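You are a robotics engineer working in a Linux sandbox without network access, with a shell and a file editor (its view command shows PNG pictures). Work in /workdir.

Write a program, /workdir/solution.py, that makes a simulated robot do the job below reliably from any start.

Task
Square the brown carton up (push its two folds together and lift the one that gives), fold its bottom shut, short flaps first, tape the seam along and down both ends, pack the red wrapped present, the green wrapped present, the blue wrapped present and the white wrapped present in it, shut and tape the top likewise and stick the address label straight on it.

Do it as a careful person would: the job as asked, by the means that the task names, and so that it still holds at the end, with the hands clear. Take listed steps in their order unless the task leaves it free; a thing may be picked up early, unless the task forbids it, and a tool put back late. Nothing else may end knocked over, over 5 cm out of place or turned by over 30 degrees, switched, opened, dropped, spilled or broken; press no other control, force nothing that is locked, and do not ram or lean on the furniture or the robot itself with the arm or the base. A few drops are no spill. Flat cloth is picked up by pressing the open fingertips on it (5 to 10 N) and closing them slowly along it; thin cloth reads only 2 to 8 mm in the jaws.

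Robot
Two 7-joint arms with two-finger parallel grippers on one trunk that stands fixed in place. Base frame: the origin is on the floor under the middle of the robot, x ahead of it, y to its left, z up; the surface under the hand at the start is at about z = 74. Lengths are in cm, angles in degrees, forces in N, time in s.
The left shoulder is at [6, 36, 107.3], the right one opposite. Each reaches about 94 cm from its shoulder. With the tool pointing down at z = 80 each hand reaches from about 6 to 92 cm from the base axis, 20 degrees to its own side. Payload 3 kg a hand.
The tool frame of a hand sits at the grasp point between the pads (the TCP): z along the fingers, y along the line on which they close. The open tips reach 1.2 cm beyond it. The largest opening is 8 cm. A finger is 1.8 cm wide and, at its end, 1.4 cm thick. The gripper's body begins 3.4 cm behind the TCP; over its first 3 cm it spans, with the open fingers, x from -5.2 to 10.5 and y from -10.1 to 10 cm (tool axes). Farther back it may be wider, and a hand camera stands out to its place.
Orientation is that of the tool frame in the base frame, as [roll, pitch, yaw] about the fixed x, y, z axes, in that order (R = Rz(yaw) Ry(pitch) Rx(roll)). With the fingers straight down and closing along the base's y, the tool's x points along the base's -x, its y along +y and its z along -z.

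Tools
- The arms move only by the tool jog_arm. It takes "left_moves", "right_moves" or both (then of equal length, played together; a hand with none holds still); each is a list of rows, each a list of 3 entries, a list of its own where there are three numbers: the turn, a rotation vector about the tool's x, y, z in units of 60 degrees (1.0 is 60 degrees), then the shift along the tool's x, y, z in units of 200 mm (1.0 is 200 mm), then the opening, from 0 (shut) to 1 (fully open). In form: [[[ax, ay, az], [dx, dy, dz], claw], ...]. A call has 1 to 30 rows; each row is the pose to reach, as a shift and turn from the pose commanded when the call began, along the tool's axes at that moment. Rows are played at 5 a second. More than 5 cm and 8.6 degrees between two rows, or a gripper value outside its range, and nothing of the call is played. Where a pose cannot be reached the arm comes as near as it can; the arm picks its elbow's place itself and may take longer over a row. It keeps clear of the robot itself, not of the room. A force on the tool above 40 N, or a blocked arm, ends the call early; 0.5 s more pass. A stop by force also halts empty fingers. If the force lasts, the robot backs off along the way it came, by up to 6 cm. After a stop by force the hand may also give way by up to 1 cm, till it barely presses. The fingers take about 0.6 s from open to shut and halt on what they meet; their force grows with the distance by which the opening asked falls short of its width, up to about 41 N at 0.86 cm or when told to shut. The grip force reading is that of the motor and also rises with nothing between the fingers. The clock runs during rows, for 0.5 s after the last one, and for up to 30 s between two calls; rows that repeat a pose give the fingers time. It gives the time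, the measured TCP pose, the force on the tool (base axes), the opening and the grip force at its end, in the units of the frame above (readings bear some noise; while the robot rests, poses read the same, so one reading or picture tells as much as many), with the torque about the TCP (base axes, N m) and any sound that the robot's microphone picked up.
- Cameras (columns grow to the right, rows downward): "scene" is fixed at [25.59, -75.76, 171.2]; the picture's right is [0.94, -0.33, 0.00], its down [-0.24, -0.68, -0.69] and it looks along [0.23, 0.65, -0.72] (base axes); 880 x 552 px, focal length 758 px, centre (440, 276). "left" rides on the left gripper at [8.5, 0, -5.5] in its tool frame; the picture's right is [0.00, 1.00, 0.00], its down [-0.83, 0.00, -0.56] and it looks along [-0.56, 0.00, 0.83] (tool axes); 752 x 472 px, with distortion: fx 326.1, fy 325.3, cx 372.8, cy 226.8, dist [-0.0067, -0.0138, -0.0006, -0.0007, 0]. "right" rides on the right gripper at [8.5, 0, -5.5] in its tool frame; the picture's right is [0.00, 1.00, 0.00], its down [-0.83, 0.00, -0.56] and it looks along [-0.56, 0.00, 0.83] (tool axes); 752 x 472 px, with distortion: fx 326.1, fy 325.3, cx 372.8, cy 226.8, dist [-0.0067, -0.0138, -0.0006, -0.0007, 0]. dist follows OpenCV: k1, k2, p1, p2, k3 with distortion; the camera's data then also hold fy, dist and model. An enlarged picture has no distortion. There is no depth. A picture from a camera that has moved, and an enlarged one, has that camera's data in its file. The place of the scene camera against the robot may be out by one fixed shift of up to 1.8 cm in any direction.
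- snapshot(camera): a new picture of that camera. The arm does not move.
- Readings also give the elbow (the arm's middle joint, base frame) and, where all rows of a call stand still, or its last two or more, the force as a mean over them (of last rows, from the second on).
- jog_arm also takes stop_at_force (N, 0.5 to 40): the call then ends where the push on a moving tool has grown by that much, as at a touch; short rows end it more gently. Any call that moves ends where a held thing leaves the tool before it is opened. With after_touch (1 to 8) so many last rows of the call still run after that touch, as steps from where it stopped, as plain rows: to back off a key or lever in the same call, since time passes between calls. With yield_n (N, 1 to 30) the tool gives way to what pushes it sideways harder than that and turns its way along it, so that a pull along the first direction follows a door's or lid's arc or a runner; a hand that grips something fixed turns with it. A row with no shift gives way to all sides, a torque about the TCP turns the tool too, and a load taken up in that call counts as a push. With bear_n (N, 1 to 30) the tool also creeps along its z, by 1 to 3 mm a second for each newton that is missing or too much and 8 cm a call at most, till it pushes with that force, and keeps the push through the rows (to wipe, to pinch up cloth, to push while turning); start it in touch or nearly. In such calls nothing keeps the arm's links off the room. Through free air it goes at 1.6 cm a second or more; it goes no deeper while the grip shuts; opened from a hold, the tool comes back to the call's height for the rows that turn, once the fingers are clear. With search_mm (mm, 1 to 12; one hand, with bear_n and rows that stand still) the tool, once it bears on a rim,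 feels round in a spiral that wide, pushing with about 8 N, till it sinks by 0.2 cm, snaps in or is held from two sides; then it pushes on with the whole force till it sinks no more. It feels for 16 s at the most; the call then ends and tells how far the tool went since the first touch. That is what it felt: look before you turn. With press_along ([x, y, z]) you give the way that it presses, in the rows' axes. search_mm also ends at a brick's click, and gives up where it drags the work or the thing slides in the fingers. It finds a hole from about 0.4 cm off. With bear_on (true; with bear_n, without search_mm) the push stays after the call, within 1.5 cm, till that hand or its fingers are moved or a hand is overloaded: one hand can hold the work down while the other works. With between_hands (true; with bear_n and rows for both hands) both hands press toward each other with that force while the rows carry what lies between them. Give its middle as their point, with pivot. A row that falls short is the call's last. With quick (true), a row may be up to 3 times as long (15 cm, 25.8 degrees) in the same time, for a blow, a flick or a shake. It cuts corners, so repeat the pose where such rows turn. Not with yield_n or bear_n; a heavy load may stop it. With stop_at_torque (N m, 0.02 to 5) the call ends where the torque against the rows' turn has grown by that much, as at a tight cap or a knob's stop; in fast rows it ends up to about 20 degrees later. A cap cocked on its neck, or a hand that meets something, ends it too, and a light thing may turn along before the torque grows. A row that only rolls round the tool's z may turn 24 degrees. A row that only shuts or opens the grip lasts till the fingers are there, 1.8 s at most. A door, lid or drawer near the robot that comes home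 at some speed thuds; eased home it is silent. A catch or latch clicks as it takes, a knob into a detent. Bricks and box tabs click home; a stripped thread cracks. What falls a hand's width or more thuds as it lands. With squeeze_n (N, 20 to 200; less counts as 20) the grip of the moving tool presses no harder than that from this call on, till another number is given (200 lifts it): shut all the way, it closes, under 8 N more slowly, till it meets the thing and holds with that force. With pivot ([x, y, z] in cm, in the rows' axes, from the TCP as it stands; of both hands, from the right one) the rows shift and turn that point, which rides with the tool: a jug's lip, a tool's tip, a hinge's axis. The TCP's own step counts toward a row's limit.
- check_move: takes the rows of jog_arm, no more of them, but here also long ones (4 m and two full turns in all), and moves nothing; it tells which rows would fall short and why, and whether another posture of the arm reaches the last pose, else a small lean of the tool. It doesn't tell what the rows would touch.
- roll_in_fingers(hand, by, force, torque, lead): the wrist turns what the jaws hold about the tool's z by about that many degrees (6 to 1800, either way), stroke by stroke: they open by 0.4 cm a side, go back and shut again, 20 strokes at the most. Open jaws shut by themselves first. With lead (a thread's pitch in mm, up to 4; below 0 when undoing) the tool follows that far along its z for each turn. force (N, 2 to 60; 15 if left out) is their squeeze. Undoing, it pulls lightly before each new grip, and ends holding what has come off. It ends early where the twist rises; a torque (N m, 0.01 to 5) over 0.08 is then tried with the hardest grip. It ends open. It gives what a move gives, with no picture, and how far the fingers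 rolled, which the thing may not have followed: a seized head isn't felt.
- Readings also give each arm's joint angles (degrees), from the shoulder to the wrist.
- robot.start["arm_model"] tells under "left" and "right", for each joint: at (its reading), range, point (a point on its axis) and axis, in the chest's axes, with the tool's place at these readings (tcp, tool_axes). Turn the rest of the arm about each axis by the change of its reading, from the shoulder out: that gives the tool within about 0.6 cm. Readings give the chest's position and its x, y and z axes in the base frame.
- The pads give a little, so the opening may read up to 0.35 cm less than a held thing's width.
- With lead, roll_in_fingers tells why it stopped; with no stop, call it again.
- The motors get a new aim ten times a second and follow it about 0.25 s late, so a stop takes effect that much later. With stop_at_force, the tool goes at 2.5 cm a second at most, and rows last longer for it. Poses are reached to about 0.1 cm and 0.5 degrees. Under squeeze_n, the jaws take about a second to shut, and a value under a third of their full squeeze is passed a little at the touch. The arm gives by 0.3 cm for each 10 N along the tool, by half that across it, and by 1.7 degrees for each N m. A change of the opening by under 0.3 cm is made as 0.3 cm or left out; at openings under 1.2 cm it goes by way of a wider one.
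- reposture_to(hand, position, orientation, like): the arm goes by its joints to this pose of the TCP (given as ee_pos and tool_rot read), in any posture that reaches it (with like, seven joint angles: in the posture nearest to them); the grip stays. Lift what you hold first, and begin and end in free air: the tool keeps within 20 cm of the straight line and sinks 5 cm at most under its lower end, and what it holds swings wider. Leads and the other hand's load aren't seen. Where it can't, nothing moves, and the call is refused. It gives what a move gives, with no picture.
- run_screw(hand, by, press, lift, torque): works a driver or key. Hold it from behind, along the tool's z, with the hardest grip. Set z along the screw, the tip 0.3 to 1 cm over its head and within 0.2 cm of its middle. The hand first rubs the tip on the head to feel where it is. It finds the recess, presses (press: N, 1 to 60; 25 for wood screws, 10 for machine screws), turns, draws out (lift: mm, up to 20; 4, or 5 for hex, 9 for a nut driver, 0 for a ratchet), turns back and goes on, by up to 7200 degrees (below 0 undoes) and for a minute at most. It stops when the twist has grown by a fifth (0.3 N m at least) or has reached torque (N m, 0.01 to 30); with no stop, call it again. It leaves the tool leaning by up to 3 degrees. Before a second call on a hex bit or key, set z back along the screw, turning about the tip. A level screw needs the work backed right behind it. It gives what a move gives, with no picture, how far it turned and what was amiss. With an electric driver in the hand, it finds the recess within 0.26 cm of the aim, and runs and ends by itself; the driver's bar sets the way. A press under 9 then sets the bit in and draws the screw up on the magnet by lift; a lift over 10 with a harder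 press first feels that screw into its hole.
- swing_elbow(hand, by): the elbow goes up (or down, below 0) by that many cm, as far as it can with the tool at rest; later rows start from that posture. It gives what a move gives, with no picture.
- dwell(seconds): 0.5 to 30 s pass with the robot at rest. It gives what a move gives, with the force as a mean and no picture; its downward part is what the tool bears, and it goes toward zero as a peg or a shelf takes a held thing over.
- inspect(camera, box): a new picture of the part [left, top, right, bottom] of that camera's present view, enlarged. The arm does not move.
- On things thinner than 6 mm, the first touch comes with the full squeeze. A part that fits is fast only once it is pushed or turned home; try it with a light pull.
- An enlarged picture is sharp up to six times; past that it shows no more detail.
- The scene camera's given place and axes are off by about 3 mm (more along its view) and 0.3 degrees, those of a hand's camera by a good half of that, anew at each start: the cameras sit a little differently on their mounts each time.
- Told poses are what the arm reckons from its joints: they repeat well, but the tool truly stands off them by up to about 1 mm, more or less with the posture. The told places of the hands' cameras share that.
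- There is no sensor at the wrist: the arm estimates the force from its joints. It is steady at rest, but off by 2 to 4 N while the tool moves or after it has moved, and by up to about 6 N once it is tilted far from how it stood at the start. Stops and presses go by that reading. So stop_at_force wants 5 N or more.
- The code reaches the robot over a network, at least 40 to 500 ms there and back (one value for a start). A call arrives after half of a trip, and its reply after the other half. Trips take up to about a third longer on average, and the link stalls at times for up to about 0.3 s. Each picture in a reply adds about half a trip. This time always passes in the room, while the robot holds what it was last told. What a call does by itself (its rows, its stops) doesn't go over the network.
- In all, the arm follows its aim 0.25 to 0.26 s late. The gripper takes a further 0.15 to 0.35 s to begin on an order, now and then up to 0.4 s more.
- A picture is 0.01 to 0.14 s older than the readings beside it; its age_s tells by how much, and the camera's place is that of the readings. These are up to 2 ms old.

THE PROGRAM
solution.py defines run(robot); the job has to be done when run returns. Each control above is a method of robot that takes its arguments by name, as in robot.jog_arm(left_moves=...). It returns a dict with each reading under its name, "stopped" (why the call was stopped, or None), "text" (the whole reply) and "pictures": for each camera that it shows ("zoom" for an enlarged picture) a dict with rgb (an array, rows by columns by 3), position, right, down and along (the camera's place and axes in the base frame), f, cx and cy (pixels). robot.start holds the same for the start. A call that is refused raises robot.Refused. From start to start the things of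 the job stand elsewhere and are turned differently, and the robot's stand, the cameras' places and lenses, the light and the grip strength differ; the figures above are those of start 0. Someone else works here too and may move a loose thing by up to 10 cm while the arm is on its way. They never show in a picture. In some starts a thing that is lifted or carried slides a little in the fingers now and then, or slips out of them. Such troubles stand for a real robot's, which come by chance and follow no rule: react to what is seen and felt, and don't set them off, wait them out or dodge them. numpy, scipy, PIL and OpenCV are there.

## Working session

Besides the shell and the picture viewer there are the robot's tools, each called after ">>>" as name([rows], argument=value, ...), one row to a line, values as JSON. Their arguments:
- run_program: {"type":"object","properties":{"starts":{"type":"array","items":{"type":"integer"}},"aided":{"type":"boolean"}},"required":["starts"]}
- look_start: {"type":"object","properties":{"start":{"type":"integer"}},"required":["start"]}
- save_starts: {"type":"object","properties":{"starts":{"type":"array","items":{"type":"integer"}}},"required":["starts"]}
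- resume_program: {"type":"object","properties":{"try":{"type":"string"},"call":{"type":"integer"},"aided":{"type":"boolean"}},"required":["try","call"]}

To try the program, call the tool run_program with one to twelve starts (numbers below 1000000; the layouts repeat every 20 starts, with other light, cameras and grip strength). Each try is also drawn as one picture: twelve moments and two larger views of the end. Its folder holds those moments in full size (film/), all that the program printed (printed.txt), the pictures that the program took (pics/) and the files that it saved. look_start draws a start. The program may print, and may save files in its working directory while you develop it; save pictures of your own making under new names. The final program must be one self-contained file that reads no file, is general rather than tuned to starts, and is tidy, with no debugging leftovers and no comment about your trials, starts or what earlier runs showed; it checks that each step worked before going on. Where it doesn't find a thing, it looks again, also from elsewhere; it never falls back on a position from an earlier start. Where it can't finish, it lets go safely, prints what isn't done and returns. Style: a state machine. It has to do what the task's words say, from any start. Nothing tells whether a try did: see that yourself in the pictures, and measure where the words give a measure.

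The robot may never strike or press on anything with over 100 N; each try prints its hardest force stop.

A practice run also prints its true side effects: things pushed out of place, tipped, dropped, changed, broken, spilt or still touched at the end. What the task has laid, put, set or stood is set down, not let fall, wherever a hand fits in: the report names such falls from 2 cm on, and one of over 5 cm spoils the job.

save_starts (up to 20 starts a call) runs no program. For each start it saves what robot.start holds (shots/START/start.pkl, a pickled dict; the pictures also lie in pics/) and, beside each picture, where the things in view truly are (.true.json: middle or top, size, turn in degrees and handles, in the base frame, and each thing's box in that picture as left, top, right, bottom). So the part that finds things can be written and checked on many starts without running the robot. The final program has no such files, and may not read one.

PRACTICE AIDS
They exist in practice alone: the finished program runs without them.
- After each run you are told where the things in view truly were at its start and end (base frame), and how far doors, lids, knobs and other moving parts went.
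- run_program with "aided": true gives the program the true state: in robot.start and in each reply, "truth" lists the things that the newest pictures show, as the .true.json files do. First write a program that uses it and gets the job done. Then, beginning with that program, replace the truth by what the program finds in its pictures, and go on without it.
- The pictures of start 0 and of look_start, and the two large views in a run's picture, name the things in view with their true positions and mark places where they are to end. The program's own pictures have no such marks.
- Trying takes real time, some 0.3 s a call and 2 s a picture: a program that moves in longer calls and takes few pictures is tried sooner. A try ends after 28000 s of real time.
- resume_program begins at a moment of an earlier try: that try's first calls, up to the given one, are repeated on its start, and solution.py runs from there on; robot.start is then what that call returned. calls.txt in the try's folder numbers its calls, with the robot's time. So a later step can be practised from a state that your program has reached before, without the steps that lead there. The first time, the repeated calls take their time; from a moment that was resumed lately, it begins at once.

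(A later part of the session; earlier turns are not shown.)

>>> run_program(starts=[100,101,102,103,104,106], aided=true)

```text
start 100: the program crashed; ended at 255 s after 115 calls; force stops 1, the hardest at 49 N; side effects: parcel back bottom is still touched; parcel front bottom is still touched; picture: runs/059_start100/film.png
truly, at the start (base frame, cm): wrapped present middle [56.3, 33.1, 76.5], turned -129.0 degrees; brown carton inside top [61.7, 1.1, 81.8], turned -173.0 degrees; wrapped present middle [49.6, 25.7, 76.7], turned -136.0 degrees; wrapped present middle [50.0, 38.7, 76.2], turned -134.0 degrees; wrapped present middle [43.3, 31.3, 76.4], turned -127.0 degrees; address label middle [70.4, 24.5, 81.5], turned -90.0 degrees; brown carton left top flap middle [66.9, -11.3, 74.8], turned to 0.0 degrees (shut 90.0, open 0.0); brown carton front top flap middle [63.4, -12.2, 74.2], turned to 0.0 degrees (shut 90.0, open 0.0); present board middle [49.8, 32.2, 74.4], turned -132.0 degrees; brown carton left wall middle [65.8, -2.9, 74.8], turned to 2.0 degrees (shut 90.0, open 0.0); brown carton back top flap middle [48.6, -14.1, 75.1], turned to 0.0 degrees (shut 90.0, open 0.0); carton leaflet middle [89.5, -3.5, 87.3], turned -90.0 degrees; brown carton back wall middle [47.4, -5.3, 75.1], turned to 178.0 degrees (shut 90.0, open 0.0); brown carton left bottom flap middle [64.7, 5.5, 74.8], turned to 0.0 degrees (shut 90.0, open 0.0); brown carton right top flap middle [45.0, -14.2, 74.4], turned to -0.0 degrees (shut 90.0, open 0.0); brown carton front bottom flap middle [61.1, 5.5, 74.2], turned to 0.0 degrees (shut 90.0, open 0.0)
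truly, at the end (base frame, cm): brown carton middle [52.3, 0.1, 86.6], turned -158.0 degrees; wrapped present middle [56.3, 33.1, 76.5], turned -129.0 degrees; brown carton inside top [55.1, -7.1, 91.1], turned -158.0 degrees; wrapped present middle [49.6, 25.7, 76.7], turned -136.0 degrees; wrapped present middle [50.0, 38.7, 76.2], turned -134.0 degrees; wrapped present middle [43.3, 31.3, 76.4], turned -127.0 degrees; address label middle [70.4, 24.5, 81.5], turned -90.0 degrees; brown carton right bottom flap middle [48.0, -10.1, 91.4], turned to 89.6 degrees (shut 90.0, open 0.0); brown carton back bottom flap middle [55.9, -10.9, 92.1], turned to 84.2 degrees (shut 90.0, open 0.0); brown carton front bottom flap middle [53.7, -3.5, 92.1], turned to 84.9 degrees (shut 90.0, open 0.0); brown carton right wall middle [44.4, -11.3, 86.6], turned to 87.4 degrees (shut 90.0, open 0.0); brown carton back wall middle [57.3, -14.5, 86.6], turned to 92.6 degrees (shut 90.0, open 0.0); brown carton left bottom flap middle [61.6, -4.3, 91.4], turned to 89.6 degrees (shut 90.0, open 0.0); brown carton right top flap middle [44.4, -11.3, 78.2], turned to 0.4 degrees (shut 90.0, open 0.0); brown carton back top flap middle [57.3, -14.4, 77.8], turned to 1.2 degrees (shut 90.0, open 0.0); brown carton left wall middle [65.2, -3.1, 86.6], turned to 87.4 degrees (shut 90.0, open 0.0)
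truly, parts that move: brown carton left top flap turns from 90 (shut) to 0 (open) degrees: 0 at the start, -0.2 to 0 on the way, -0.2 at the end; brown carton front top flap turns from 90 (shut) to 0 (open) degrees: 0 at the start, 0 to 1.4 on the way, 1.2 at the end; brown carton left wall turns from 90 (shut) to 0 (open) degrees: 2 at the start, 2 to 135 on the way, 87.4 at the end; brown carton back top flap turns from 90 (shut) to 0 (open) degrees: 0 at the start, -0.1 to 1.7 on the way, 1.2 at the end; brown carton back wall turns from 90 (shut) to 0 (open) degrees: 178 at the start, 45 to 178 on the way, 92.6 at the end; brown carton left bottom flap turns from 90 (shut) to 0 (open) degrees: 0 at the start, 0 to 117.5 on the way, 89.6 at the end; brown carton right top flap turns from 90 (shut) to 0 (open) degrees: -0 at the start, -0 to 0.5 on the way, 0.4 at the end; brown carton front bottom flap turns from 90 (shut) to 0 (open) degrees: 0 at the start, -4.4 to 90.3 on the way, 84.9 at the end
take_gun: stopped in row 5 (right hand): the held thing left the tool
letting go: stopped in row 2 (right hand): the force on the tool passed its limit at 49 N (the readings are from after the stop)
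Traceback (most recent call last):
  File "solution.py", line 4, in run
    probe.run(robot,stop=lambda name,job: name=='look_again' and sum(job.setbacks.values())>2)
    ~~~~~~~~~^^^^^^^^^^^^^^^^^^^^^^^^^^^^^^^^^^^^^^^^^^^^^^^^^^^^^^^^^^^^^^^^^^^^^^^^^^^^^^^^^
  File "/workdir/dev/probe.py", line 128, in run
    try: job.run(getattr(job,state))
         ~~~~~~~^^^^^^^^^^^^^^^^^^^^
  File "/workdir/dev/main.py", line 1518, in run
    state = state()
  File "/workdir/dev/probe.py", line 124, in f
    try: return f0(self)
                ~~^^^^^^
  File "/workdir/dev/main.py", line 1249, in take_gun
    arms.travel(self.clear_height() + 2, right=scene.gun @ Pose([-5 - back, -1.8, rise], down(0), 8))
                                               ~~~~~~~~~~^~~~~~~~~~~~~~~~~~~~~~~~~~~~~~~~~~~~~~~~~~~
TypeError: unsupported operand type(s) for @: 'NoneType' and 'Pose'

start 101: the program ran to its end; ended at 777 s after 343 calls; force stops 0; side effects: none; picture: runs/059_start101/film.png
truly, at the start (base frame, cm): brown carton middle [53.0, -2.3, 74.2], turned -99.0 degrees; wrapped present middle [45.2, 17.6, 76.5], turned 143.0 degrees; brown carton inside top [48.6, -1.6, 81.8], turned -99.0 degrees; wrapped present middle [37.6, 24.0, 76.7], turned 136.0 degrees; wrapped present middle [50.6, 24.0, 76.2], turned 138.0 degrees; wrapped present middle [43.0, 30.5, 76.4], turned 145.0 degrees; address label middle [64.3, 25.5, 81.5], turned -106.0 degrees; label feeder middle [66.8, 24.8, 77.7], turned -106.0 degrees; brown carton front bottom flap middle [44.3, -0.9, 74.2], turned to 0.0 degrees (shut 90.0, open 0.0); brown carton left wall middle [53.6, 1.2, 74.8], turned to 2.0 degrees (shut 90.0, open 0.0); brown carton left bottom flap middle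 [45.2, 2.5, 74.8], turned to 0.0 degrees (shut 90.0, open 0.0); brown carton back wall middle [50.6, -17.1, 75.1], turned to 178.0 degrees (shut 90.0, open 0.0); brown carton back bottom flap middle [41.9, -15.7, 75.1], turned to 0.0 degrees (shut 90.0, open 0.0); brown carton right bottom flap middle [41.7, -19.2, 74.4], turned to -0.0 degrees (shut 90.0, open 0.0); brown carton right wall middle [50.1, -20.6, 74.4], turned to 2.0 degrees (shut 90.0, open 0.0); present board middle [44.1, 24.0, 74.4], turned 140.0 degrees
truly, at the end (base frame, cm): brown carton middle [45.0, -10.6, 79.2], turned 26.0 degrees; wrapped present middle [50.8, -20.9, 79.1], turned 116.0 degrees; wrapped present middle [47.5, -14.5, 79.7], turned 115.0 degrees; address label middle [64.3, 25.5, 81.5], turned -106.0 degrees; brown carton front top flap middle [45.8, -12.3, 87.7], turned to 28.6 degrees (shut 90.0, open 0.0); brown carton back top flap middle [51.2, -22.0, 87.3], turned to 39.2 degrees (shut 90.0, open 0.0); brown carton left top flap middle [41.9, -20.4, 84.0], turned to 88.2 degrees (shut 90.0, open 0.0); brown carton right top flap middle [55.3, -14.3, 84.0], turned to 88.5 degrees (shut 90.0, open 0.0); brown carton left wall middle [38.5, -22.2, 79.2], turned to 87.4 degrees (shut 90.0, open 0.0); brown carton back wall middle [52.2, -24.2, 79.2], turned to 92.6 degrees (shut 90.0, open 0.0); brown carton right wall middle [58.7, -12.6, 79.2], turned to 87.4 degrees (shut 90.0, open 0.0); brown carton back bottom flap middle [50.6, -20.7, 74.2], turned to 90.0 degrees (shut 90.0, open 0.0); brown carton right bottom flap middle [55.3, -14.3, 74.5], turned to 89.7 degrees (shut 90.0, open 0.0); red tape gun middle [58.3, -45.0, 76.9], turned 27.0 degrees
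truly, parts that move: brown carton front bottom flap turns from 90 (shut) to 0 (open) degrees: 0 at the start, -2.9 to 90.3 on the way, 90 at the end; brown carton left wall turns from 90 (shut) to 0 (open) degrees: 2 at the start, 2 to 135 on the way, 87.4 at the end; brown carton left bottom flap turns from 90 (shut) to 0 (open) degrees: 0 at the start, 0 to 120.2 on the way, 89.7 at the end; brown carton back wall turns from 90 (shut) to 0 (open) degrees: 178 at the start, 45 to 178 on the way, 92.6 at the end; brown carton back bottom flap turns from 90 (shut) to 0 (open) degrees: 0 at the start, -14.1 to 90.3 on the way, 90 at the end; brown carton right bottom flap turns from 90 (shut) to 0 (open) degrees: -0 at the start, -0 to 120.6 on the way, 89.7 at the end; brown carton right wall turns from 90 (shut) to 0 (open) degrees: 2 at the start, 2 to 135 on the way, 87.4 at the end; brown carton back top flap turns from 90 (shut) to 0 (open) degrees: 0 at the start, -125.1 to 90.3 on the way, 39.2 at the end
tape: the tape did not stick to the wall
fold_long_flaps: left hand out of reach, approached as far as the arm can
fold_long_flaps: the long flaps did not fold

start 102: the program ran to its end; ended at 374 s after 166 calls; force stops 0; side effects: none; picture: runs/059_start102/film.png
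truly, at the start (base frame, cm): brown carton middle [52.7, -1.7, 74.2], turned -85.0 degrees; wrapped present middle [42.3, 19.2, 76.5], turned 93.0 degrees; brown carton inside top [48.3, -2.1, 81.8], turned -85.0 degrees; wrapped present middle [42.3, 29.2, 76.7], turned 86.0 degrees; wrapped present middle [50.7, 19.1, 76.2], turned 88.0 degrees; wrapped present middle [50.7, 29.1, 76.4], turned 95.0 degrees; address label middle [73.4, 28.8, 81.5], turned -113.0 degrees; brown carton back top flap middle [62.9, -15.9, 75.1], turned to 0.0 degrees (shut 90.0, open 0.0); brown carton right top flap middle [62.8, -19.4, 74.4], turned to -0.0 degrees (shut 90.0, open 0.0); carton leaflet middle [91.5, -8.2, 87.3], turned -97.0 degrees; brown carton front top flap middle [61.6, -0.9, 74.2], turned to 0.0 degrees (shut 90.0, open 0.0); brown carton back wall middle [54.1, -16.6, 75.1], turned to 178.0 degrees (shut 90.0, open 0.0); brown carton left top flap middle [60.9, 2.5, 74.8], turned to 0.0 degrees (shut 90.0, open 0.0); brown carton right wall middle [54.4, -20.2, 74.4], turned to 2.0 degrees (shut 90.0, open 0.0); brown carton left wall middle [52.4, 1.8, 74.8], turned to 2.0 degrees (shut 90.0, open 0.0); red tape gun middle [60.8, -35.4, 76.9], turned 10.0 degrees
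truly, at the end (base frame, cm): brown carton middle [60.5, 6.3, 79.2], turned 2.0 degrees; wrapped present middle [45.2, 18.6, 76.5], turned 93.0 degrees; wrapped present middle [42.3, 29.2, 76.7], turned 86.0 degrees; wrapped present middle [50.7, 19.1, 76.2], turned 88.0 degrees; wrapped present middle [50.7, 29.1, 76.4], turned 95.0 degrees; address label middle [73.4, 28.8, 81.5], turned -113.0 degrees; brown carton front top flap middle [60.4, 9.8, 86.0], turned to -64.1 degrees (shut 90.0, open 0.0); present board middle [46.5, 24.1, 74.4], turned 90.0 degrees; brown carton left top flap middle [49.9, -1.7, 87.7], turned to 0.0 degrees (shut 90.0, open 0.0); brown carton left wall middle [49.9, -1.7, 79.3], turned to 87.4 degrees (shut 90.0, open 0.0); brown carton left bottom flap middle [53.7, -1.4, 74.6], turned to 89.9 degrees (shut 90.0, open 0.0); brown carton front bottom flap middle [60.6, 2.5, 74.2], turned to 90.2 degrees (shut 90.0, open 0.0); brown carton back top flap middle [61.7, -12.4, 86.0], turned to -63.6 degrees (shut 90.0, open 0.0); red tape gun middle [62.9, -34.8, 76.9], turned 10.0 degrees; brown carton right top flap middle [72.3, -1.0, 87.7], turned to 0.1 degrees (shut 90.0, open 0.0); brown carton back bottom flap middle [61.5, -5.2, 74.2], turned to 89.9 degrees (shut 90.0, open 0.0)
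truly, parts that move: brown carton back top flap turns from 90 (shut) to 0 (open) degrees: 0 at the start, -124.2 to 1.9 on the way, -63.6 at the end; brown carton right top flap turns from 90 (shut) to 0 (open) degrees: -0 at the start, -0 to 0.1 on the way, 0.1 at the end; brown carton front top flap turns from 90 (shut) to 0 (open) degrees: 0 at the start, -125.2 to 1.4 on the way, -64.1 at the end; brown carton back wall turns from 90 (shut) to 0 (open) degrees: 178 at the start, 45 to 178 on the way, 92.6 at the end; brown carton left top flap turns from 90 (shut) to 0 (open) degrees: 0 at the start, 0 to 0.1 on the way, 0 at the end; brown carton right wall turns from 90 (shut) to 0 (open) degrees: 2 at the start, 2 to 135 on the way, 87.4 at the end; brown carton left wall turns from 90 (shut) to 0 (open) degrees: 2 at the start, 2 to 135 on the way, 87.4 at the end; brown carton back bottom flap turns from 90 (shut) to 0 (open) degrees: 0 at the start, -11.6 to 90.3 on the way, 89.9 at the end
pack: the hand met the red present too early
pack: the hand met the red present too early
pack: the hand met the red present too early

start 103: the program ran to its end; ended at 386 s after 174 calls; force stops 0; side effects: none; picture: runs/059_start103/film.png
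truly, at the start (base frame, cm): brown carton middle [68.6, 6.0, 74.2], turned -87.0 degrees; wrapped present middle [55.0, 27.5, 76.5], turned 93.0 degrees; brown carton inside top [64.2, 5.8, 81.8], turned -87.0 degrees; wrapped present middle [55.1, 37.5, 76.7], turned 86.0 degrees; wrapped present middle [63.4, 27.4, 76.2], turned 88.0 degrees; wrapped present middle [63.5, 37.4, 76.4], turned 95.0 degrees; address label middle [83.7, 26.4, 81.5], turned -79.0 degrees; brown carton back wall middle [69.3, -9.0, 75.1], turned to 178.0 degrees (shut 90.0, open 0.0); brown carton back bottom flap middle [60.4, -9.4, 75.1], turned to 0.0 degrees (shut 90.0, open 0.0); brown carton back top flap middle [78.2, -8.5, 75.1], turned to 0.0 degrees (shut 90.0, open 0.0); red tape gun middle [69.9, -32.0, 76.9], turned -6.0 degrees; brown carton front bottom flap middle [59.7, 5.6, 74.2], turned to 0.0 degrees (shut 90.0, open 0.0); present board middle [59.3, 32.4, 74.4], turned 90.0 degrees; brown carton left wall middle [68.5, 9.5, 74.8], turned to 2.0 degrees (shut 90.0, open 0.0); brown carton left bottom flap middle [60.0, 9.1, 74.8], turned to 0.0 degrees (shut 90.0, open 0.0); brown carton front top flap middle [77.5, 6.4, 74.2], turned to 0.0 degrees (shut 90.0, open 0.0)
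truly, at the end (base frame, cm): brown carton middle [60.1, 8.5, 79.2], turned 3.0 degrees; wrapped present middle [58.1, 27.2, 76.5], turned 92.0 degrees; brown carton inside top [60.6, 0.9, 74.8], turned 3.0 degrees; wrapped present middle [55.1, 37.5, 76.7], turned 86.0 degrees; wrapped present middle [63.5, 27.4, 76.2], turned 88.0 degrees; wrapped present middle [63.5, 37.4, 76.4], turned 95.0 degrees; address label middle [83.7, 26.4, 81.5], turned -79.0 degrees; brown carton front top flap middle [59.9, 12.0, 86.0], turned to -64.3 degrees (shut 90.0, open 0.0); present board middle [59.3, 32.4, 74.4], turned 90.0 degrees; brown carton left top flap middle [49.7, 0.2, 87.7], turned to -0.6 degrees (shut 90.0, open 0.0); brown carton right top flap middle [72.0, 1.5, 87.7], turned to 1.0 degrees (shut 90.0, open 0.0); brown carton front bottom flap middle [60.3, 4.7, 74.2], turned to 90.2 degrees (shut 90.0, open 0.0); brown carton back top flap middle [61.8, -10.2, 85.9], turned to -64.7 degrees (shut 90.0, open 0.0); brown carton left wall middle [49.7, 0.2, 79.2], turned to 87.5 degrees (shut 90.0, open 0.0); label feeder middle [86.2, 26.9, 77.7], turned -79.0 degrees; brown carton right wall middle [72.0, 1.5, 79.2], turned to 87.5 degrees (shut 90.0, open 0.0)
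truly, parts that move: brown carton back wall turns from 90 (shut) to 0 (open) degrees: 178 at the start, 45 to 178 on the way, 92.5 at the end; brown carton back bottom flap turns from 90 (shut) to 0 (open) degrees: 0 at the start, -16.8 to 90.3 on the way, 90.2 at the end; brown carton back top flap turns from 90 (shut) to 0 (open) degrees: 0 at the start, -126.2 to 0.9 on the way, -64.7 at the end; brown carton front bottom flap turns from 90 (shut) to 0 (open) degrees: 0 at the start, -2.6 to 90.3 on the way, 90.2 at the end; brown carton left wall turns from 90 (shut) to 0 (open) degrees: 2 at the start, 2 to 135 on the way, 87.5 at the end; brown carton left bottom flap turns from 90 (shut) to 0 (open) degrees: 0 at the start, 0 to 120 on the way, 89.8 at the end; brown carton front top flap turns from 90 (shut) to 0 (open) degrees: 0 at the start, -125.1 to 1.4 on the way, -64.3 at the end; brown carton right wall turns from 90 (shut) to 0 (open) degrees: 2 at the start, 2 to 135 on the way, 87.5 at the end
pack: the hand met the red present too early
pack: the hand met the red present too early
pack: the hand met the red present too early

start 104: the program ran to its end; ended at 107 s after 56 calls; force stops 1, the hardest at 40 N; side effects: none; picture: runs/059_start104/film.png
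truly, at the start (base frame, cm): brown carton middle [57.1, -10.7, 74.2], turned -75.0 degrees; wrapped present middle [45.0, 24.7, 76.5], turned -9.0 degrees; brown carton inside top [52.8, -11.8, 81.8], turned -75.0 degrees; wrapped present middle [54.8, 22.6, 76.7], turned -16.0 degrees; wrapped present middle [43.3, 16.4, 76.2], turned -14.0 degrees; wrapped present middle [53.1, 14.4, 76.4], turned -7.0 degrees; address label middle [73.9, 22.5, 81.5], turned -91.0 degrees; brown carton back top flap middle [69.5, -22.9, 75.1], turned to 0.0 degrees (shut 90.0, open 0.0); present board middle [49.1, 19.5, 74.4], turned -12.0 degrees; brown carton back wall middle [60.9, -25.1, 75.1], turned to 178.0 degrees (shut 90.0, open 0.0); brown carton right top flap middle [70.1, -26.4, 74.4], turned to -0.0 degrees (shut 90.0, open 0.0); brown carton front top flap middle [65.7, -8.4, 74.2], turned to 0.0 degrees (shut 90.0, open 0.0); brown carton left top flap middle [64.4, -5.1, 74.8], turned to 0.0 degrees (shut 90.0, open 0.0); brown carton right wall middle [61.8, -28.6, 74.4], turned to 2.0 degrees (shut 90.0, open 0.0); carton leaflet middle [90.8, -13.5, 87.3], turned -89.0 degrees; brown carton left wall middle [56.2, -7.3, 74.8], turned to 2.0 degrees (shut 90.0, open 0.0)
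truly, at the end (base frame, cm): brown carton middle [50.6, -7.0, 84.8], turned -83.0 degrees; wrapped present middle [45.0, 24.7, 76.5], turned -9.0 degrees; wrapped present middle [54.8, 22.6, 76.7], turned -16.0 degrees; wrapped present middle [43.3, 16.4, 76.2], turned -14.0 degrees; wrapped present middle [53.1, 14.4, 76.4], turned -7.0 degrees; address label middle [73.9, 22.5, 81.5], turned -91.0 degrees; brown carton left bottom flap middle [42.7, -12.4, 95.5], turned to 0.1 degrees (shut 90.0, open 0.0); brown carton left wall middle [51.1, -11.4, 95.6], turned to 72.7 degrees (shut 90.0, open 0.0); brown carton left top flap middle [59.5, -10.3, 95.5], turned to 0.1 degrees (shut 90.0, open 0.0); brown carton back bottom flap middle [43.6, -23.3, 84.9], turned to 0.3 degrees (shut 90.0, open 0.0); brown carton front bottom flap middle [41.8, -8.1, 84.8], turned to 0.0 degrees (shut 90.0, open 0.0); brown carton front top flap middle [59.4, -5.9, 84.8], turned to 0.0 degrees (shut 90.0, open 0.0); brown carton back wall middle [52.5, -22.2, 84.9], turned to 107.3 degrees (shut 90.0, open 0.0); brown carton back top flap middle [61.3, -21.1, 84.9], turned to 0.0 degrees (shut 90.0, open 0.0); label feeder middle [76.5, 22.5, 77.7], turned -91.0 degrees
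truly, parts that move: brown carton back top flap turns from 90 (shut) to 0 (open) degrees: 0 at the start, 0 to 0 on the way, 0 at the end; brown carton back wall turns from 90 (shut) to 0 (open) degrees: 178 at the start, 46 to 178 on the way, 107.3 at the end; brown carton right top flap turns from 90 (shut) to 0 (open) degrees: -0 at the start, -0 to 0.5 on the way, 0.5 at the end; brown carton front top flap turns from 90 (shut) to 0 (open) degrees: 0 at the start, 0 to 0 on the way, 0 at the end; brown carton left top flap turns from 90 (shut) to 0 (open) degrees: 0 at the start, 0 to 0.1 on the way, 0.1 at the end; brown carton right wall turns from 90 (shut) to 0 (open) degrees: 2 at the start, 2 to 134 on the way, 72.7 at the end; brown carton left wall turns from 90 (shut) to 0 (open) degrees: 2 at the start, 2 to 134 on the way, 72.7 at the end; brown carton back bottom flap turns from 90 (shut) to 0 (open) degrees: 0 at the start, 0 to 0.3 on the way, 0.3 at the end
square: stopped in row 11 (left hand): the force on the tool passed its limit at 40 N (the readings are from after the stop)
stand_up: left hand out of reach, approached as far as the arm can
stand_up: left hand out of reach, approached as far as the arm can

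start 106: the program ran to its end; ended at 259 s after 121 calls; force stops 0; side effects: none; picture: runs/059_start106/film.png
truly, at the start (base frame, cm): brown carton middle [47.6, -9.4, 74.2], turned -63.0 degrees; wrapped present middle [37.7, 16.4, 76.5], turned 97.0 degrees; brown carton inside top [43.7, -11.5, 81.8], turned -63.0 degrees; wrapped present middle [37.0, 26.4, 76.7], turned 90.0 degrees; wrapped present middle [46.1, 17.1, 76.2], turned 92.0 degrees; wrapped present middle [45.3, 27.0, 76.4], turned 99.0 degrees; address label middle [65.1, 25.2, 81.5], turned -78.0 degrees; brown carton left wall middle [46.0, -6.3, 74.8], turned to 2.0 degrees (shut 90.0, open 0.0); brown carton left top flap middle [53.5, -2.4, 74.8], turned to 0.0 degrees (shut 90.0, open 0.0); brown carton front top flap middle [55.5, -5.3, 74.2], turned to 0.0 degrees (shut 90.0, open 0.0); brown carton left bottom flap middle [38.5, -10.2, 74.8], turned to 0.0 degrees (shut 90.0, open 0.0); brown carton back wall middle [54.5, -22.7, 75.1], turned to 178.0 degrees (shut 90.0, open 0.0); brown carton front bottom flap middle [39.8, -13.5, 74.2], turned to 0.0 degrees (shut 90.0, open 0.0); brown carton back top flap middle [62.4, -18.6, 75.1], turned to 0.0 degrees (shut 90.0, open 0.0); brown carton back bottom flap middle [46.7, -26.8, 75.1], turned to 0.0 degrees (shut 90.0, open 0.0); brown carton right wall middle [56.2, -25.8, 74.4], turned to 2.0 degrees (shut 90.0, open 0.0)
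truly, at the end (base frame, cm): brown carton middle [52.7, -7.2, 86.6], turned -158.0 degrees; wrapped present middle [37.7, 16.4, 76.5], turned 97.0 degrees; wrapped present middle [37.0, 26.4, 76.7], turned 90.0 degrees; wrapped present middle [46.1, 17.1, 76.2], turned 92.0 degrees; wrapped present middle [45.3, 27.0, 76.4], turned 99.0 degrees; address label middle [65.1, 25.2, 81.5], turned -78.0 degrees; brown carton front bottom flap middle [53.8, -9.9, 94.1], turned to 51.2 degrees (shut 90.0, open 0.0); brown carton right bottom flap middle [48.5, -17.2, 91.4], turned to 88.5 degrees (shut 90.0, open 0.0); brown carton back bottom flap middle [56.8, -18.8, 94.1], turned to 52.0 degrees (shut 90.0, open 0.0); brown carton right wall middle [44.9, -18.5, 86.6], turned to 88.1 degrees (shut 90.0, open 0.0); brown carton left bottom flap middle [62.1, -11.6, 91.4], turned to 88.4 degrees (shut 90.0, open 0.0); brown carton back wall middle [57.9, -21.6, 86.6], turned to 91.9 degrees (shut 90.0, open 0.0); brown carton left wall middle [65.7, -10.3, 86.6], turned to 88.1 degrees (shut 90.0, open 0.0); brown carton right top flap middle [45.0, -18.5, 78.2], turned to 1.0 degrees (shut 90.0, open 0.0); brown carton front top flap middle [52.7, -7.2, 77.8], turned to 0.7 degrees (shut 90.0, open 0.0); red tape gun middle [73.1, -29.9, 76.9], turned 180.0 degrees
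truly, parts that move: brown carton left wall turns from 90 (shut) to 0 (open) degrees: 2 at the start, 2 to 135 on the way, 88.1 at the end; brown carton left top flap turns from 90 (shut) to 0 (open) degrees: 0 at the start, -0.5 to 0 on the way, -0.5 at the end; brown carton front top flap turns from 90 (shut) to 0 (open) degrees: 0 at the start, 0 to 1.4 on the way, 0.7 at the end; brown carton left bottom flap turns from 90 (shut) to 0 (open) degrees: 0 at the start, 0 to 98.7 on the way, 88.4 at the end; brown carton back wall turns from 90 (shut) to 0 (open) degrees: 178 at the start, 45 to 178 on the way, 91.9 at the end; brown carton front bottom flap turns from 90 (shut) to 0 (open) degrees: 0 at the start, -3.8 to 90.3 on the way, 51.2 at the end; brown carton back top flap turns from 90 (shut) to 0 (open) degrees: 0 at the start, -0.3 to 1.3 on the way, 0.2 at the end; brown carton back bottom flap turns from 90 (shut) to 0 (open) degrees: 0 at the start, -17.6 to 90.3 on the way, 52 at the end
tape: stopped in row 4 (right hand): the held thing left the tool
take_gun: stopped in row 2 (right hand): the arm was blocked (forearm on something outside)
letting go: left hand out of reach, approached as far as the arm can
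look_again: left hand out of reach, approached as far as the arm can
```

```bash
cd /workdir; for s in 100 101 102; do echo "=== $s"; cut -c1-190 runs/059_start$s/brief.txt; done
```

```text
=== 100
>survey #0 t0 
 #3 find_flat_carton  [54.6,-4.3,-173.0] 
>slide_carton #3 t2 
 #13 find_flat_carton  [54.3,-4.6,-121.2] 
#18 ['slide_carton:1115'] r[-7,-5,18]
 #22 find_flat_carton  [54.1,-5.0,-105.1] err[-0.1,-0.3,-0.1] z74.2
#27 ['slide_carton:1115'] r[-7,-6,19]
 #31 find_flat_carton  [54.3,-5.1,-96.7] err[-0.1,-0.3,0.3] z74.2
>square #31 t60 
>stand_up #42 t95 
 #46 find_lying_carton  [55.3,3.0,-96.0,65.7] [55.4,3.3,74.2]-96.0 th64
 #57 carton [53.8,-8.3,89.7] z91 sh19 L[-1,1] S[0,0] m0.84 | err [-0.0,0.0,0.0] -0.3 th74 [0,0,0,0]
>fold_short_flaps #57 t128 
 #66 carton [54.1,-8.3,91.1] z91 sh5 L[-1,2] S[64,64] m0.86 | err [-0.2,-0.1,0.0] 0.1 th88 [1,0,60,63]
>fold_long_flaps #66 t150 
 #74 carton [54.4,-6.9,21.6] z91 sh7 L[1,-1] S[62,64] m0.82 | err [-0.2,0.1,0.0] 0.6 th87 [1,0,60,63]
#80 gap 2.1 box-f2
 #90 carton [55.0,-6.7,21.5] z91 sh6 L[45,50] S[88,88] m0.85 | err [-0.2,0.0,0.0] 0.5 th88 [46,52,89,89]
>hold_flaps_shut #90 t202 
 #94 carton [55.0,-6.7,21.8] z91 sh2 L[89,90] S[90,90] m0.81 | err [-0.2,0.3,0.0] -0.2 th88 [88,88,90,90]
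>take_gun #94 t211 
#101 ['take_gun:1262'] stopped in row 5 (right hand): the held thing left the tool; the commanded pose is now the measured one
TROUBLE #101 take_gun stopped in row 5 (right hand): the held thing left the tool
#107 ['put_gun_back:1324', 'let_go:1499'] r[-12,0,36]
#108 ['put_gun_back:1325', 'let_go:1499'] stopped in row 2 (right hand): the force on the tool passed its limit at 49 N (the readings are from after the stop); the commande
>look_again #108 t242 
 #111 carton [54.9,-7.0,21.9] z91 sh4 L[89,90] S[89,88] m0.83 | err [0.1,0.0,0.0] 0.9 th88 [52,52,89,89]
>hold_flaps_shut #111 t246 
 #115 carton [54.4,-7.0,21.5] z91 sh2 L[89,90] S[90,90] m0.79 | err [-0.3,0.4,0.0] -0.5 th87 [85,84,90,90]
>take_gun #115 t255 
Traceback (most recent call last):
  File "/workdir/dev/probe.py", line 128, in run
    try: job.run(getattr(job,state))
         ~~~~~~~^^^^^^^^^^^^^^^^^^^^
  File "/workdir/dev/main.py", line 1518, in run
    state = state()
  File "/workdir/dev/probe.py", line 124, in f
    try: return f0(self)
                ~~^^^^^^
  File "/workdir/dev/main.py", line 1249, in take_gun
    arms.travel(self.clear_height() + 2, right=scene.gun @ Pose([-5 - back, -1.8, rise], down(0), 8))
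                                               ~~~~~~~~~~^~~~~~~~~~~~~~~~~~~~~~~~~~~~~~~~~~~~~~~~~~~
TypeError: unsupported operand type(s) for @: 'NoneType' and 'Pose'

END #115 t255 real483 elbow36/58 margin(14, 'lJ6#48') done2
=== 101
>survey #0 t0 
 #3 find_gun  [55.8,-45.9,26.4] 
 #3 find_flat_carton  [51.6,-9.7,-99.3] err[-0.3,0.0,-0.3] z74.2
>slide_carton #3 t3 
#8 ['slide_carton:1115'] r[-5,-3,20]
 #12 find_flat_carton  [44.5,-12.6,-85.1] err[-0.2,-0.0,-0.1] z74.2
#17 ['slide_carton:1115'] r[-7,-2,22]
#18 ['slide_carton:1116'] r[7,2,18]
 #21 find_flat_carton  [43.7,-12.7,-82.1] err[-0.3,-0.1,-0.1] z74.2
>square #21 t40 
 #27 find_flat_carton  [43.7,-12.7,-82.1] err[-0.3,-0.0,-0.1] z74.2
>slide_carton #27 t50 
>square #27 t50 
 #33 find_flat_carton  [43.7,-12.7,-82.1] err[-0.3,-0.0,-0.1] z74.2
>slide_carton #33 t61 
>square #33 t61 
 #39 find_flat_carton  [43.7,-12.7,-82.2] err[-0.3,-0.0,-0.2] z74.2
>slide_carton #39 t71 
>square #39 t71 
 #45 find_flat_carton  [43.7,-12.7,-82.2] err[-0.3,-0.0,-0.2] z74.2
>slide_carton #45 t82 
>square #45 t82 
 #51 find_flat_carton  [43.7,-12.7,-82.1] err[-0.3,-0.0,-0.1] z74.2
>slide_carton #51 t92 
>square #51 t92 
 #57 find_flat_carton  [43.7,-12.7,-82.1] err[-0.3,-0.1,-0.1] z74.2
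>slide_carton #57 t103 
>square #57 t103 
#64 ['square:1133'] l[-5,21,10] r[2,-21,0]
>stand_up #68 t137 
 #73 find_lying_carton  [42.8,-4.2,-82.2,61.9] [42.9,-4.6,74.2]-82.0 th64
 #83 carton [50.9,-15.0,90.5] z91 sh18 L[2,0] S[1,1] m0.91 | err [0.4,-0.1,0.0] 0.5 th74 [0,0,0,0]
>fold_short_flaps #83 t167 
 #92 carton [51.2,-14.8,91.6] z91 sh4 L[-3,2] S[70,80] m0.84 | err [0.3,-0.2,0.0] 0.6 th88 [0,0,61,62]
>fold_long_flaps #92 t189 
 #100 carton [51.1,-14.0,21.5] z91 sh4 L[1,-1] S[62,62] m0.81 | err [-0.1,-0.2,0.0] 0.5 th87 [0,0,61,62]
#106 gap 2.1 box-f2
 #116 carton [51.3,-13.9,22.8] z91 sh4 L[49,55] S[87,86] m0.75 | err [0.0,-0.2,0.0] 0.8 th88 [45,52,89,89]
>hold_flaps_shut #116 t242 
 #120 carton [51.3,-14.3,23.0] z91 sh2 L[89,90] S[90,90] m0.80 | err [-0.2,-0.2,0.0] -0.0 th88 [90,90,90,90]
>take_gun #120 t251 
>tape #128 t268 
TROUBLE #151 tape the tape did not stick to the wall
>look_again #160 t360 
 #163 carton [51.5,-14.2,24.0] z91 sh3 L[89,90] S[90,90] m0.74 | err [0.2,-0.2,0.0] 1.0 th87 [90,90,90,90]
>hold_flaps_shut #163 t363 
 #167 carton [51.3,-14.3,23.1] z91 sh3 L[90,90] S[90,90] m0.83 | err [-0.1,-0.1,0.0] 0.1 th87 [90,90,90,90]
>take_gun #167 t372 
>tape #175 t390 
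#179 ['tape:1297'] armgap 1.0 j7-fore
#180 ['roll_on_wall:1277', 'tape:1300'] armgap 2.1 j7-fore
#181 ['roll_on_wall:1281', 'tape:1300'] armgap 2.2 j7-fore
>check_taped #201 t462 
 #209 carton [51.5,-14.2,24.9] z91 sh3 L[90,91] S[90,90] m0.80 | err [0.1,-0.2,0.0] 0.9 th88 [90,90,90,90]
>turn_over #209 t480 
#217 ['turn_over:1352'] l[-8,15,10]
 #223 carton [51.9,-14.0,25.0] z84 sh-2 L[2,5] S[3,0] m0.92 | err [0.2,-0.0,0.0] 0.0 th87 [0,1,-1,1]
>open_long_flaps #223 t516 
 #230 carton [52.0,-14.1,25.3] z84 sh-2 L[-71,-67] S[3,-1] m0.86 | err [0.2,-0.0,0.0] 0.3 th87 [-65,-64,-1,1]
>pack #230 t532 
 #246 carton [52.0,-14.1,25.2] z84 sh-2 L[-71,-68] S[4,-1] m0.84 | err [0.2,-0.0,0.0] 0.2 th87 [-65,-64,-1,1]
>pack #246 t567 
 #261 carton [52.0,-14.1,25.2] z84 sh-2 L[-71,-68] S[4,-1] m0.84 | err [0.3,-0.0,0.0] 0.2 th87 [-65,-64,-1,1]
>pack #261 t598 
 #276 carton [52.0,-14.1,25.2] z84 sh-2 L[-71,-68] S[4,-1] m0.85 | err [0.2,-0.0,0.0] 0.2 th87 [-65,-64,-1,1]
>pack #276 t629 
 #291 carton [52.0,-14.1,25.2] z84 sh-2 L[-71,-68] S[4,-1] m0.85 | err [0.2,-0.0,0.0] 0.2 th87 [-65,-64,-1,1]
>raise_long_flaps #291 t660 r[0.1,-3.4,2.1]t0 g[0.2,3.3,2.3]t0 b[0.3,-3.9,5.2]t0 w[-0.1,3.3,5.8]t0
 #298 carton [51.9,-14.1,25.5] z84 sh-2 L[-4,-3] S[3,0] m0.83 | err [0.1,-0.1,0.0] 0.5 th87 [-6,-7,-1,1]
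>fold_short_flaps #298 t675 
 #306 carton [48.9,-17.4,90.7] z84 sh-2 L[-7,-5] S[4,1] m0.91 | err [-0.0,-0.1,0.0] 0.7 th87 [-7,-7,-1,1]
 #315 carton [48.9,-17.3,90.0] z84 sh-2 L[-6,-5] S[80,50] m0.77 | err [-0.0,-0.1,0.0] 1.0 th87 [-6,-7,62,62]
>fold_long_flaps #315 t713 
 #323 carton [48.9,-17.7,25.1] z84 sh-2 L[-4,-3] S[65,60] m0.80 | err [0.2,-0.1,0.0] 0.1 th87 [-7,-7,61,62]
#324 ['fold_long_flaps:1215'] left hand out of reach, approached as far as the arm can:row 8 (row 8: the arm would meet the other arm; short by 1.0 cm and 0.0 degrees)
TROUBLE #324 fold_long_flaps left hand out of reach, approached as far as the arm can
>look_again #324 t733 
 #327 carton [48.7,-17.8,24.9] z84 sh-0 L[-4,-4] S[64,63] m0.74 | err [-0.0,-0.1,0.0] -0.1 th87 [-7,-7,61,62]
>fold_long_flaps #327 t736 
#333 gap 2.1 box-f2
 #343 carton [48.5,-17.1,25.4] z84 sh-1 L[34,40] S[83,81] m0.80 | err [0.0,0.3,0.0] -0.6 th87 [29,39,88,88]
TROUBLE #343 fold_long_flaps the long flaps did not fold
>look_again #343 t776 
END #343 t776 real1639 elbow38/54 margin(6, 'lJ6#111') done7
=== 102
>survey #0 t0 
 #3 find_flat_carton  [53.5,-9.4,-84.9] err[0.2,-0.2,0.1] z74.2
>slide_carton #3 t3 
#8 ['slide_carton:1115'] r[-5,-5,20]
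 #12 find_flat_carton  [49.9,-9.2,-92.7] err[0.2,-0.2,0.3] z74.2
>square #12 t21 
#19 ['square:1133'] r[2,-20,-2]
>stand_up #23 t55 
 #28 find_lying_carton  [49.9,-0.6,-91.4,65.0] [50.1,-0.7,74.2]-91.0 th64
 #39 carton [59.9,-2.2,90.2] z91 sh19 L[-1,-1] S[1,3] m0.81 | err [0.3,0.1,0.0] 0.2 th74 [0,0,0,0]
>fold_short_flaps #39 t85 
 #48 carton [60.1,-1.8,91.8] z91 sh-1 L[-3,1] S[65,60] m0.80 | err [0.2,-0.0,0.0] 0.8 th88 [0,0,60,61]
>fold_long_flaps #48 t106 
 #56 carton [60.2,-1.2,-0.1] z91 sh1 L[-2,0] S[62,62] m0.72 | err [-0.1,-0.2,0.0] -0.1 th87 [0,0,60,61]
#62 gap 2.1 box-f2
 #71 carton [61.0,-1.2,-0.0] z91 sh-1 L[46,48] S[85,83] m0.71 | err [-0.0,0.1,0.0] -0.0 th88 [45,52,89,89]
>hold_flaps_shut #71 t158 
 #75 carton [60.9,-0.8,0.8] z91 sh2 L[90,90] S[90,90] m0.81 | err [-0.2,0.7,0.0] -0.2 th88 [88,89,90,90]
>take_gun #75 t167 
>tape #83 t183 
>check_taped #109 t257 
 #117 carton [61.0,-1.4,1.3] z91 sh3 L[90,90] S[90,90] m0.84 | err [-0.0,0.1,0.0] 0.3 th87 [90,90,90,90]
>turn_over #117 t274 
 #130 carton [61.3,-1.4,1.6] z84 sh-4 L[0,1] S[2,0] m0.76 | err [0.2,-0.0,0.0] 0.6 th87 [1,1,0,0]
>open_long_flaps #130 t308 
 #137 carton [61.3,-1.2,1.7] z84 sh-4 L[-64,-60] S[3,-1] m0.76 | err [0.3,0.1,0.0] -0.3 th87 [-64,-64,0,0]
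>pack #137 t322 
TROUBLE #142 pack the hand met the red present too early
>look_again #144 t337 
 #147 carton [61.4,-1.3,1.8] z84 sh-4 L[-64,-60] S[3,-2] m0.76 | err [0.3,0.1,0.0] -0.2 th87 [-64,-64,0,0]
>pack #147 t339 
TROUBLE #154 pack the hand met the red present too early
>look_again #156 t357 
 #159 carton [61.4,-1.3,1.8] z84 sh-4 L[-63,-60] S[3,-2] m0.76 | err [0.3,0.1,0.0] -0.2 th87 [-64,-64,0,0]
>pack #159 t359 
TROUBLE #164 pack the hand met the red present too early
>look_again #166 t374 
END #166 t374 real790 elbow37/59 margin(13, 'rJ4#103') done3
```

```bash
cd /workdir; for s in 103 104 106; do echo "=== $s"; grep -v "carton \[" runs/059_start$s/brief.txt | cut -c1-190; done; for s in 100 101 102 103 106; do echo "== $s"; grep -h "take_gun:126\|take_gun:125[89]" runs/059_start$s/log.txt | head -5 | cut -c1-140; done
```

```text
=== 103
>survey #0 t0 
 #3 find_gun  [69.6,-31.9,-5.4] 
 #3 find_flat_carton  [68.6,-1.4,-86.9] err[-0.4,0.1,0.1] z74.2
 #3 find_present white NONE true[63.5,37.4,76.4]95.0 tilt0
 #6 find_flat_carton  [68.6,-1.4,-86.9] err[-0.4,0.1,0.1] z74.2
>slide_carton #6 t8 
 #15 find_flat_carton  [64.4,-0.5,-91.5] err[-0.4,0.0,0.5] z74.2
>square #15 t27 
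>stand_up #26 t61 
 #30 find_lying_carton  [65.1,8.0,-92.0,62.3] [65.1,7.6,74.2]-92.0 th64
>fold_short_flaps #41 t90 
>fold_long_flaps #50 t112 
#64 gap 2.1 box-f2
>hold_flaps_shut #73 t162 
>take_gun #77 t170 
>tape #85 t188 
>check_taped #117 t267 
>turn_over #125 t285 
>open_long_flaps #138 t319 
>pack #145 t333 
TROUBLE #150 pack the hand met the red present too early
>look_again #152 t348 
>pack #155 t351 
TROUBLE #162 pack the hand met the red present too early
>look_again #164 t368 
>pack #167 t371 
TROUBLE #172 pack the hand met the red present too early
>look_again #174 t386 
END #174 t386 real822 elbow38/59 margin(12, 'rJ4#105') done3
=== 104
>survey #0 t0 
 #3 find_gun  [60.8,-47.7,15.5] 
 #3 find_flat_carton  [59.0,-17.7,-75.0] err[-0.1,0.2,-0.0] z74.2
>slide_carton #3 t2 
 #12 find_flat_carton  [52.1,-16.5,-81.9] err[-0.1,0.2,0.1] z74.2
#17 ['slide_carton:1115'] r[-7,-4,21]
 #21 find_flat_carton  [51.4,-16.5,-81.6] err[-0.0,0.2,0.4] z74.2
>square #21 t40 
#28 ['square:1133'] l[-2,17,11]
#30 ['square:1135'] stopped in row 11 (left hand): the force on the tool passed its limit at 40 N (the readings are from after the stop); the commande
TROUBLE #30 square stopped in row 11 (left hand): the force on the tool passed its limit at 40 N (the readings are from after the stop)
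>look_again #34 t75 
>stand_up #34 t75 
 #39 find_lying_carton  NONE [50.6,-7.0,84.8]-83.0 th73
 #42 find_flat_carton  NONE true[50.6,-7.0,84.8]-83.0 tilt73
 #45 find_flat_carton  NONE true[50.6,-7.0,84.8]-83.0 tilt73
#46 ['overview:1039', 'find_flat_again:1087'] left hand out of reach, approached as far as the arm can:row 9 (row 9: the arm is stretched; short by 2.5 cm and 1.0 degrees)
TROUBLE #46 stand_up left hand out of reach, approached as far as the arm can
>look_again #46 t94 
>stand_up #46 t94 
 #49 find_lying_carton  NONE [50.6,-7.0,84.8]-83.0 th73
 #52 find_flat_carton  NONE true[50.6,-7.0,84.8]-83.0 tilt73
 #55 find_flat_carton  NONE true[50.6,-7.0,84.8]-83.0 tilt73
#56 ['overview:1039', 'find_flat_again:1087'] left hand out of reach, approached as far as the arm can:row 9 (row 9: the arm is stretched; short by 2.5 cm and 1.0 degrees)
TROUBLE #56 stand_up left hand out of reach, approached as far as the arm can
>look_again #56 t107 
END #56 t107 real189 elbow38/54 margin(23, 'lJ4#46') done0
=== 106
>survey #0 t0 
 #3 find_gun  [57.1,-46.2,24.3] 
 #3 find_flat_carton  [51.0,-15.9,-62.5] err[-0.0,0.2,0.5] z74.2
>slide_carton #3 t3 
#8 ['slide_carton:1115'] r[-6,-4,19]
 #12 find_flat_carton  [49.5,-12.8,-81.8] err[-0.1,0.2,0.2] z74.2
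#17 ['slide_carton:1115'] r[-7,-5,20]
 #21 find_flat_carton  [49.4,-12.8,-86.2] err[-0.0,0.2,-0.2] z74.2
>square #21 t38 
#27 ['square:1132'] r[3,-20,-2]
#28 ['square:1133'] l[-2,20,11] r[2,-22,-3]
>stand_up #32 t69 
 #36 find_lying_carton  [49.0,-4.8,-86.2,63.2] [48.9,-4.9,74.2]-86.0 th64
>fold_short_flaps #47 t96 
>fold_long_flaps #56 t116 
#70 gap 2.1 box-f2
>hold_flaps_shut #80 t167 
>take_gun #84 t175 
>tape #92 t190 
#94 ['tape:1295'] stopped in row 4 (right hand): the held thing left the tool; the commanded pose is now the measured one heard:thud
TROUBLE #94 tape stopped in row 4 (right hand): the held thing left the tool
>look_again #103 t220 
>hold_flaps_shut #106 t224 
>take_gun #110 t232 
 #112 find_gun  [72.9,-30.5,179.2] err[-0.2,-0.6,-0.8] z76.9
#113 ['take_gun:1249'] armgap 1.2 j7-fore
#115 ['take_gun:1257'] armgap -0.6 j7-fore
#116 ['take_gun:1258'] armgap -2.0 body-fore
#117 ['take_gun:1259'] stopped in row 2 (right hand): the arm was blocked (forearm on something outside); the commanded pose is now the measured one armgap -2.1 body-fore
TROUBLE #117 take_gun stopped in row 2 (right hand): the arm was blocked (forearm on something outside)
#118 ['let_go:1500'] left hand out of reach, approached as far as the arm can:row 2 (row 2: the arm would meet the other arm; short by 0.5 cm and 0.0 degrees) armgap -3.0 body-fore
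#119 ['let_go:1500'] armgap -2.1 body-fore
#120 ['let_go:1500'] armgap 2.4 j7-fore
>look_again #120 t256 
#121 ['views_across:1044', 'measure:1052'] left hand out of reach, approached as far as the arm can:row 4 (row 4: the arm would meet the other arm; short by 0.8 cm and 3.0 degrees)
TROUBLE #121 look_again left hand out of reach, approached as far as the arm can
>look_again #121 t258 
END #121 t258 real521 elbow36/54 margin(10, 'lJ6#75') done2
== 100
#98 t221  take_gun:1258 | r[54.7,-40.4,77.4] F[-2,0,-1] o5.98 g0 q[8,27,-11,132,7,29,-19]
#99 t222  take_gun:1259 | r[54.8,-40.5,77.0] F[-3,0,-1] o5.98 g0 q[7,28,-11,132,7,28,-19]
#100 t224  take_gun:1260 | r[54.7,-40.5,76.9] F[-2,1,-1] o2.21 g29 q[8,28,-11,132,7,28,-19]
#101 t226  take_gun:1262 | r[54.8,-40.5,81.6] F[-1,-1,0] o0.0 g22 q[9,21,-13,134,5,34,-17] stopped in row 5 (right hand): the held thing lef
== #101 ['take_gun:1262'] stopped in row 5 (right hand): the held thing left the tool; the commanded pose is now the measured one
== 101
#124 t261  take_gun:1258 | r[53.0,-49.4,77.5] F[0,1,1] o5.98 g0 q[9,28,-21,134,11,26,-48]
#125 t262  take_gun:1259 | r[53.0,-49.4,76.9] F[0,0,1] o5.98 g0 q[8,29,-21,134,12,26,-48]
#126 t263  take_gun:1260 | r[52.9,-49.4,76.9] F[-3,1,5] o2.21 g33 q[8,29,-21,134,12,26,-48]
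#127 t266  take_gun:1262 | r[53.0,-49.5,87.9] F[-1,0,-4] o2.21 g33 q[13,12,-28,135,0,40,-41]
#128 t268  take_gun:1263 | r[52.9,-49.4,115.3] F[0,2,-4] o2.21 g33 q[17,-11,-28,116,-10,80,-36]
== 102
#79 t176  take_gun:1258 | r[57.2,-37.6,77.4] F[0,-1,0] o6.02 g0 q[10,29,-10,128,7,32,-16]
#80 t177  take_gun:1259 | r[57.2,-37.6,76.9] F[0,-1,0] o6.02 g0 q[10,30,-10,128,8,31,-16]
#81 t178  take_gun:1260 | r[57.3,-37.6,76.9] F[-1,0,1] o2.21 g23 q[10,30,-10,127,7,31,-16]
#82 t181  take_gun:1262 | r[57.2,-37.6,87.9] F[0,-1,-5] o2.21 g23 q[11,15,-13,129,2,44,-13]
#83 t183  take_gun:1263 | r[57.1,-37.7,115.3] F[1,0,-6] o2.21 g23 q[11,-4,-12,110,-2,82,-10]
== 103
#81 t180  take_gun:1258 | r[65.3,-33.2,77.4] F[1,1,-1] o5.99 g0 q[3,38,-1,110,3,40,6]
#82 t181  take_gun:1259 | r[65.4,-33.1,76.9] F[0,1,-1] o5.99 g0 q[3,39,-1,109,3,40,6]
#83 t182  take_gun:1260 | r[65.4,-33.2,76.9] F[-1,0,-1] o2.2 g38 q[3,39,-1,109,3,40,6]
#84 t185  take_gun:1262 | r[65.4,-33.2,88.0] F[-1,1,-8] o2.2 g38 q[3,26,-1,110,2,52,7]
#85 t188  take_gun:1263 | r[65.3,-33.3,115.3] F[0,0,-6] o2.2 g38 q[3,11,-1,91,2,86,8]
== 106
#88 t184  take_gun:1258 | r[54.3,-49.8,77.4] F[2,-2,1] o6.0 g0 q[-4,28,-10,131,0,28,-38]
#89 t184  take_gun:1259 | r[54.3,-49.8,76.9] F[0,0,0] o6.0 g0 q[-4,29,-10,131,0,27,-38]
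#90 t186  take_gun:1260 | r[54.3,-49.8,76.9] F[-1,0,-2] o2.19 g41 q[-4,29,-10,131,0,27,-38]
#91 t188  take_gun:1262 | r[54.3,-49.8,87.8] F[0,0,-8] o2.19 g41 q[-2,13,-12,132,-4,41,-36]
#92 t190  take_gun:1263 | r[54.3,-49.7,115.3] F[3,0,-5] o2.19 g41 q[-2,-7,-11,113,-7,80,-36]
```

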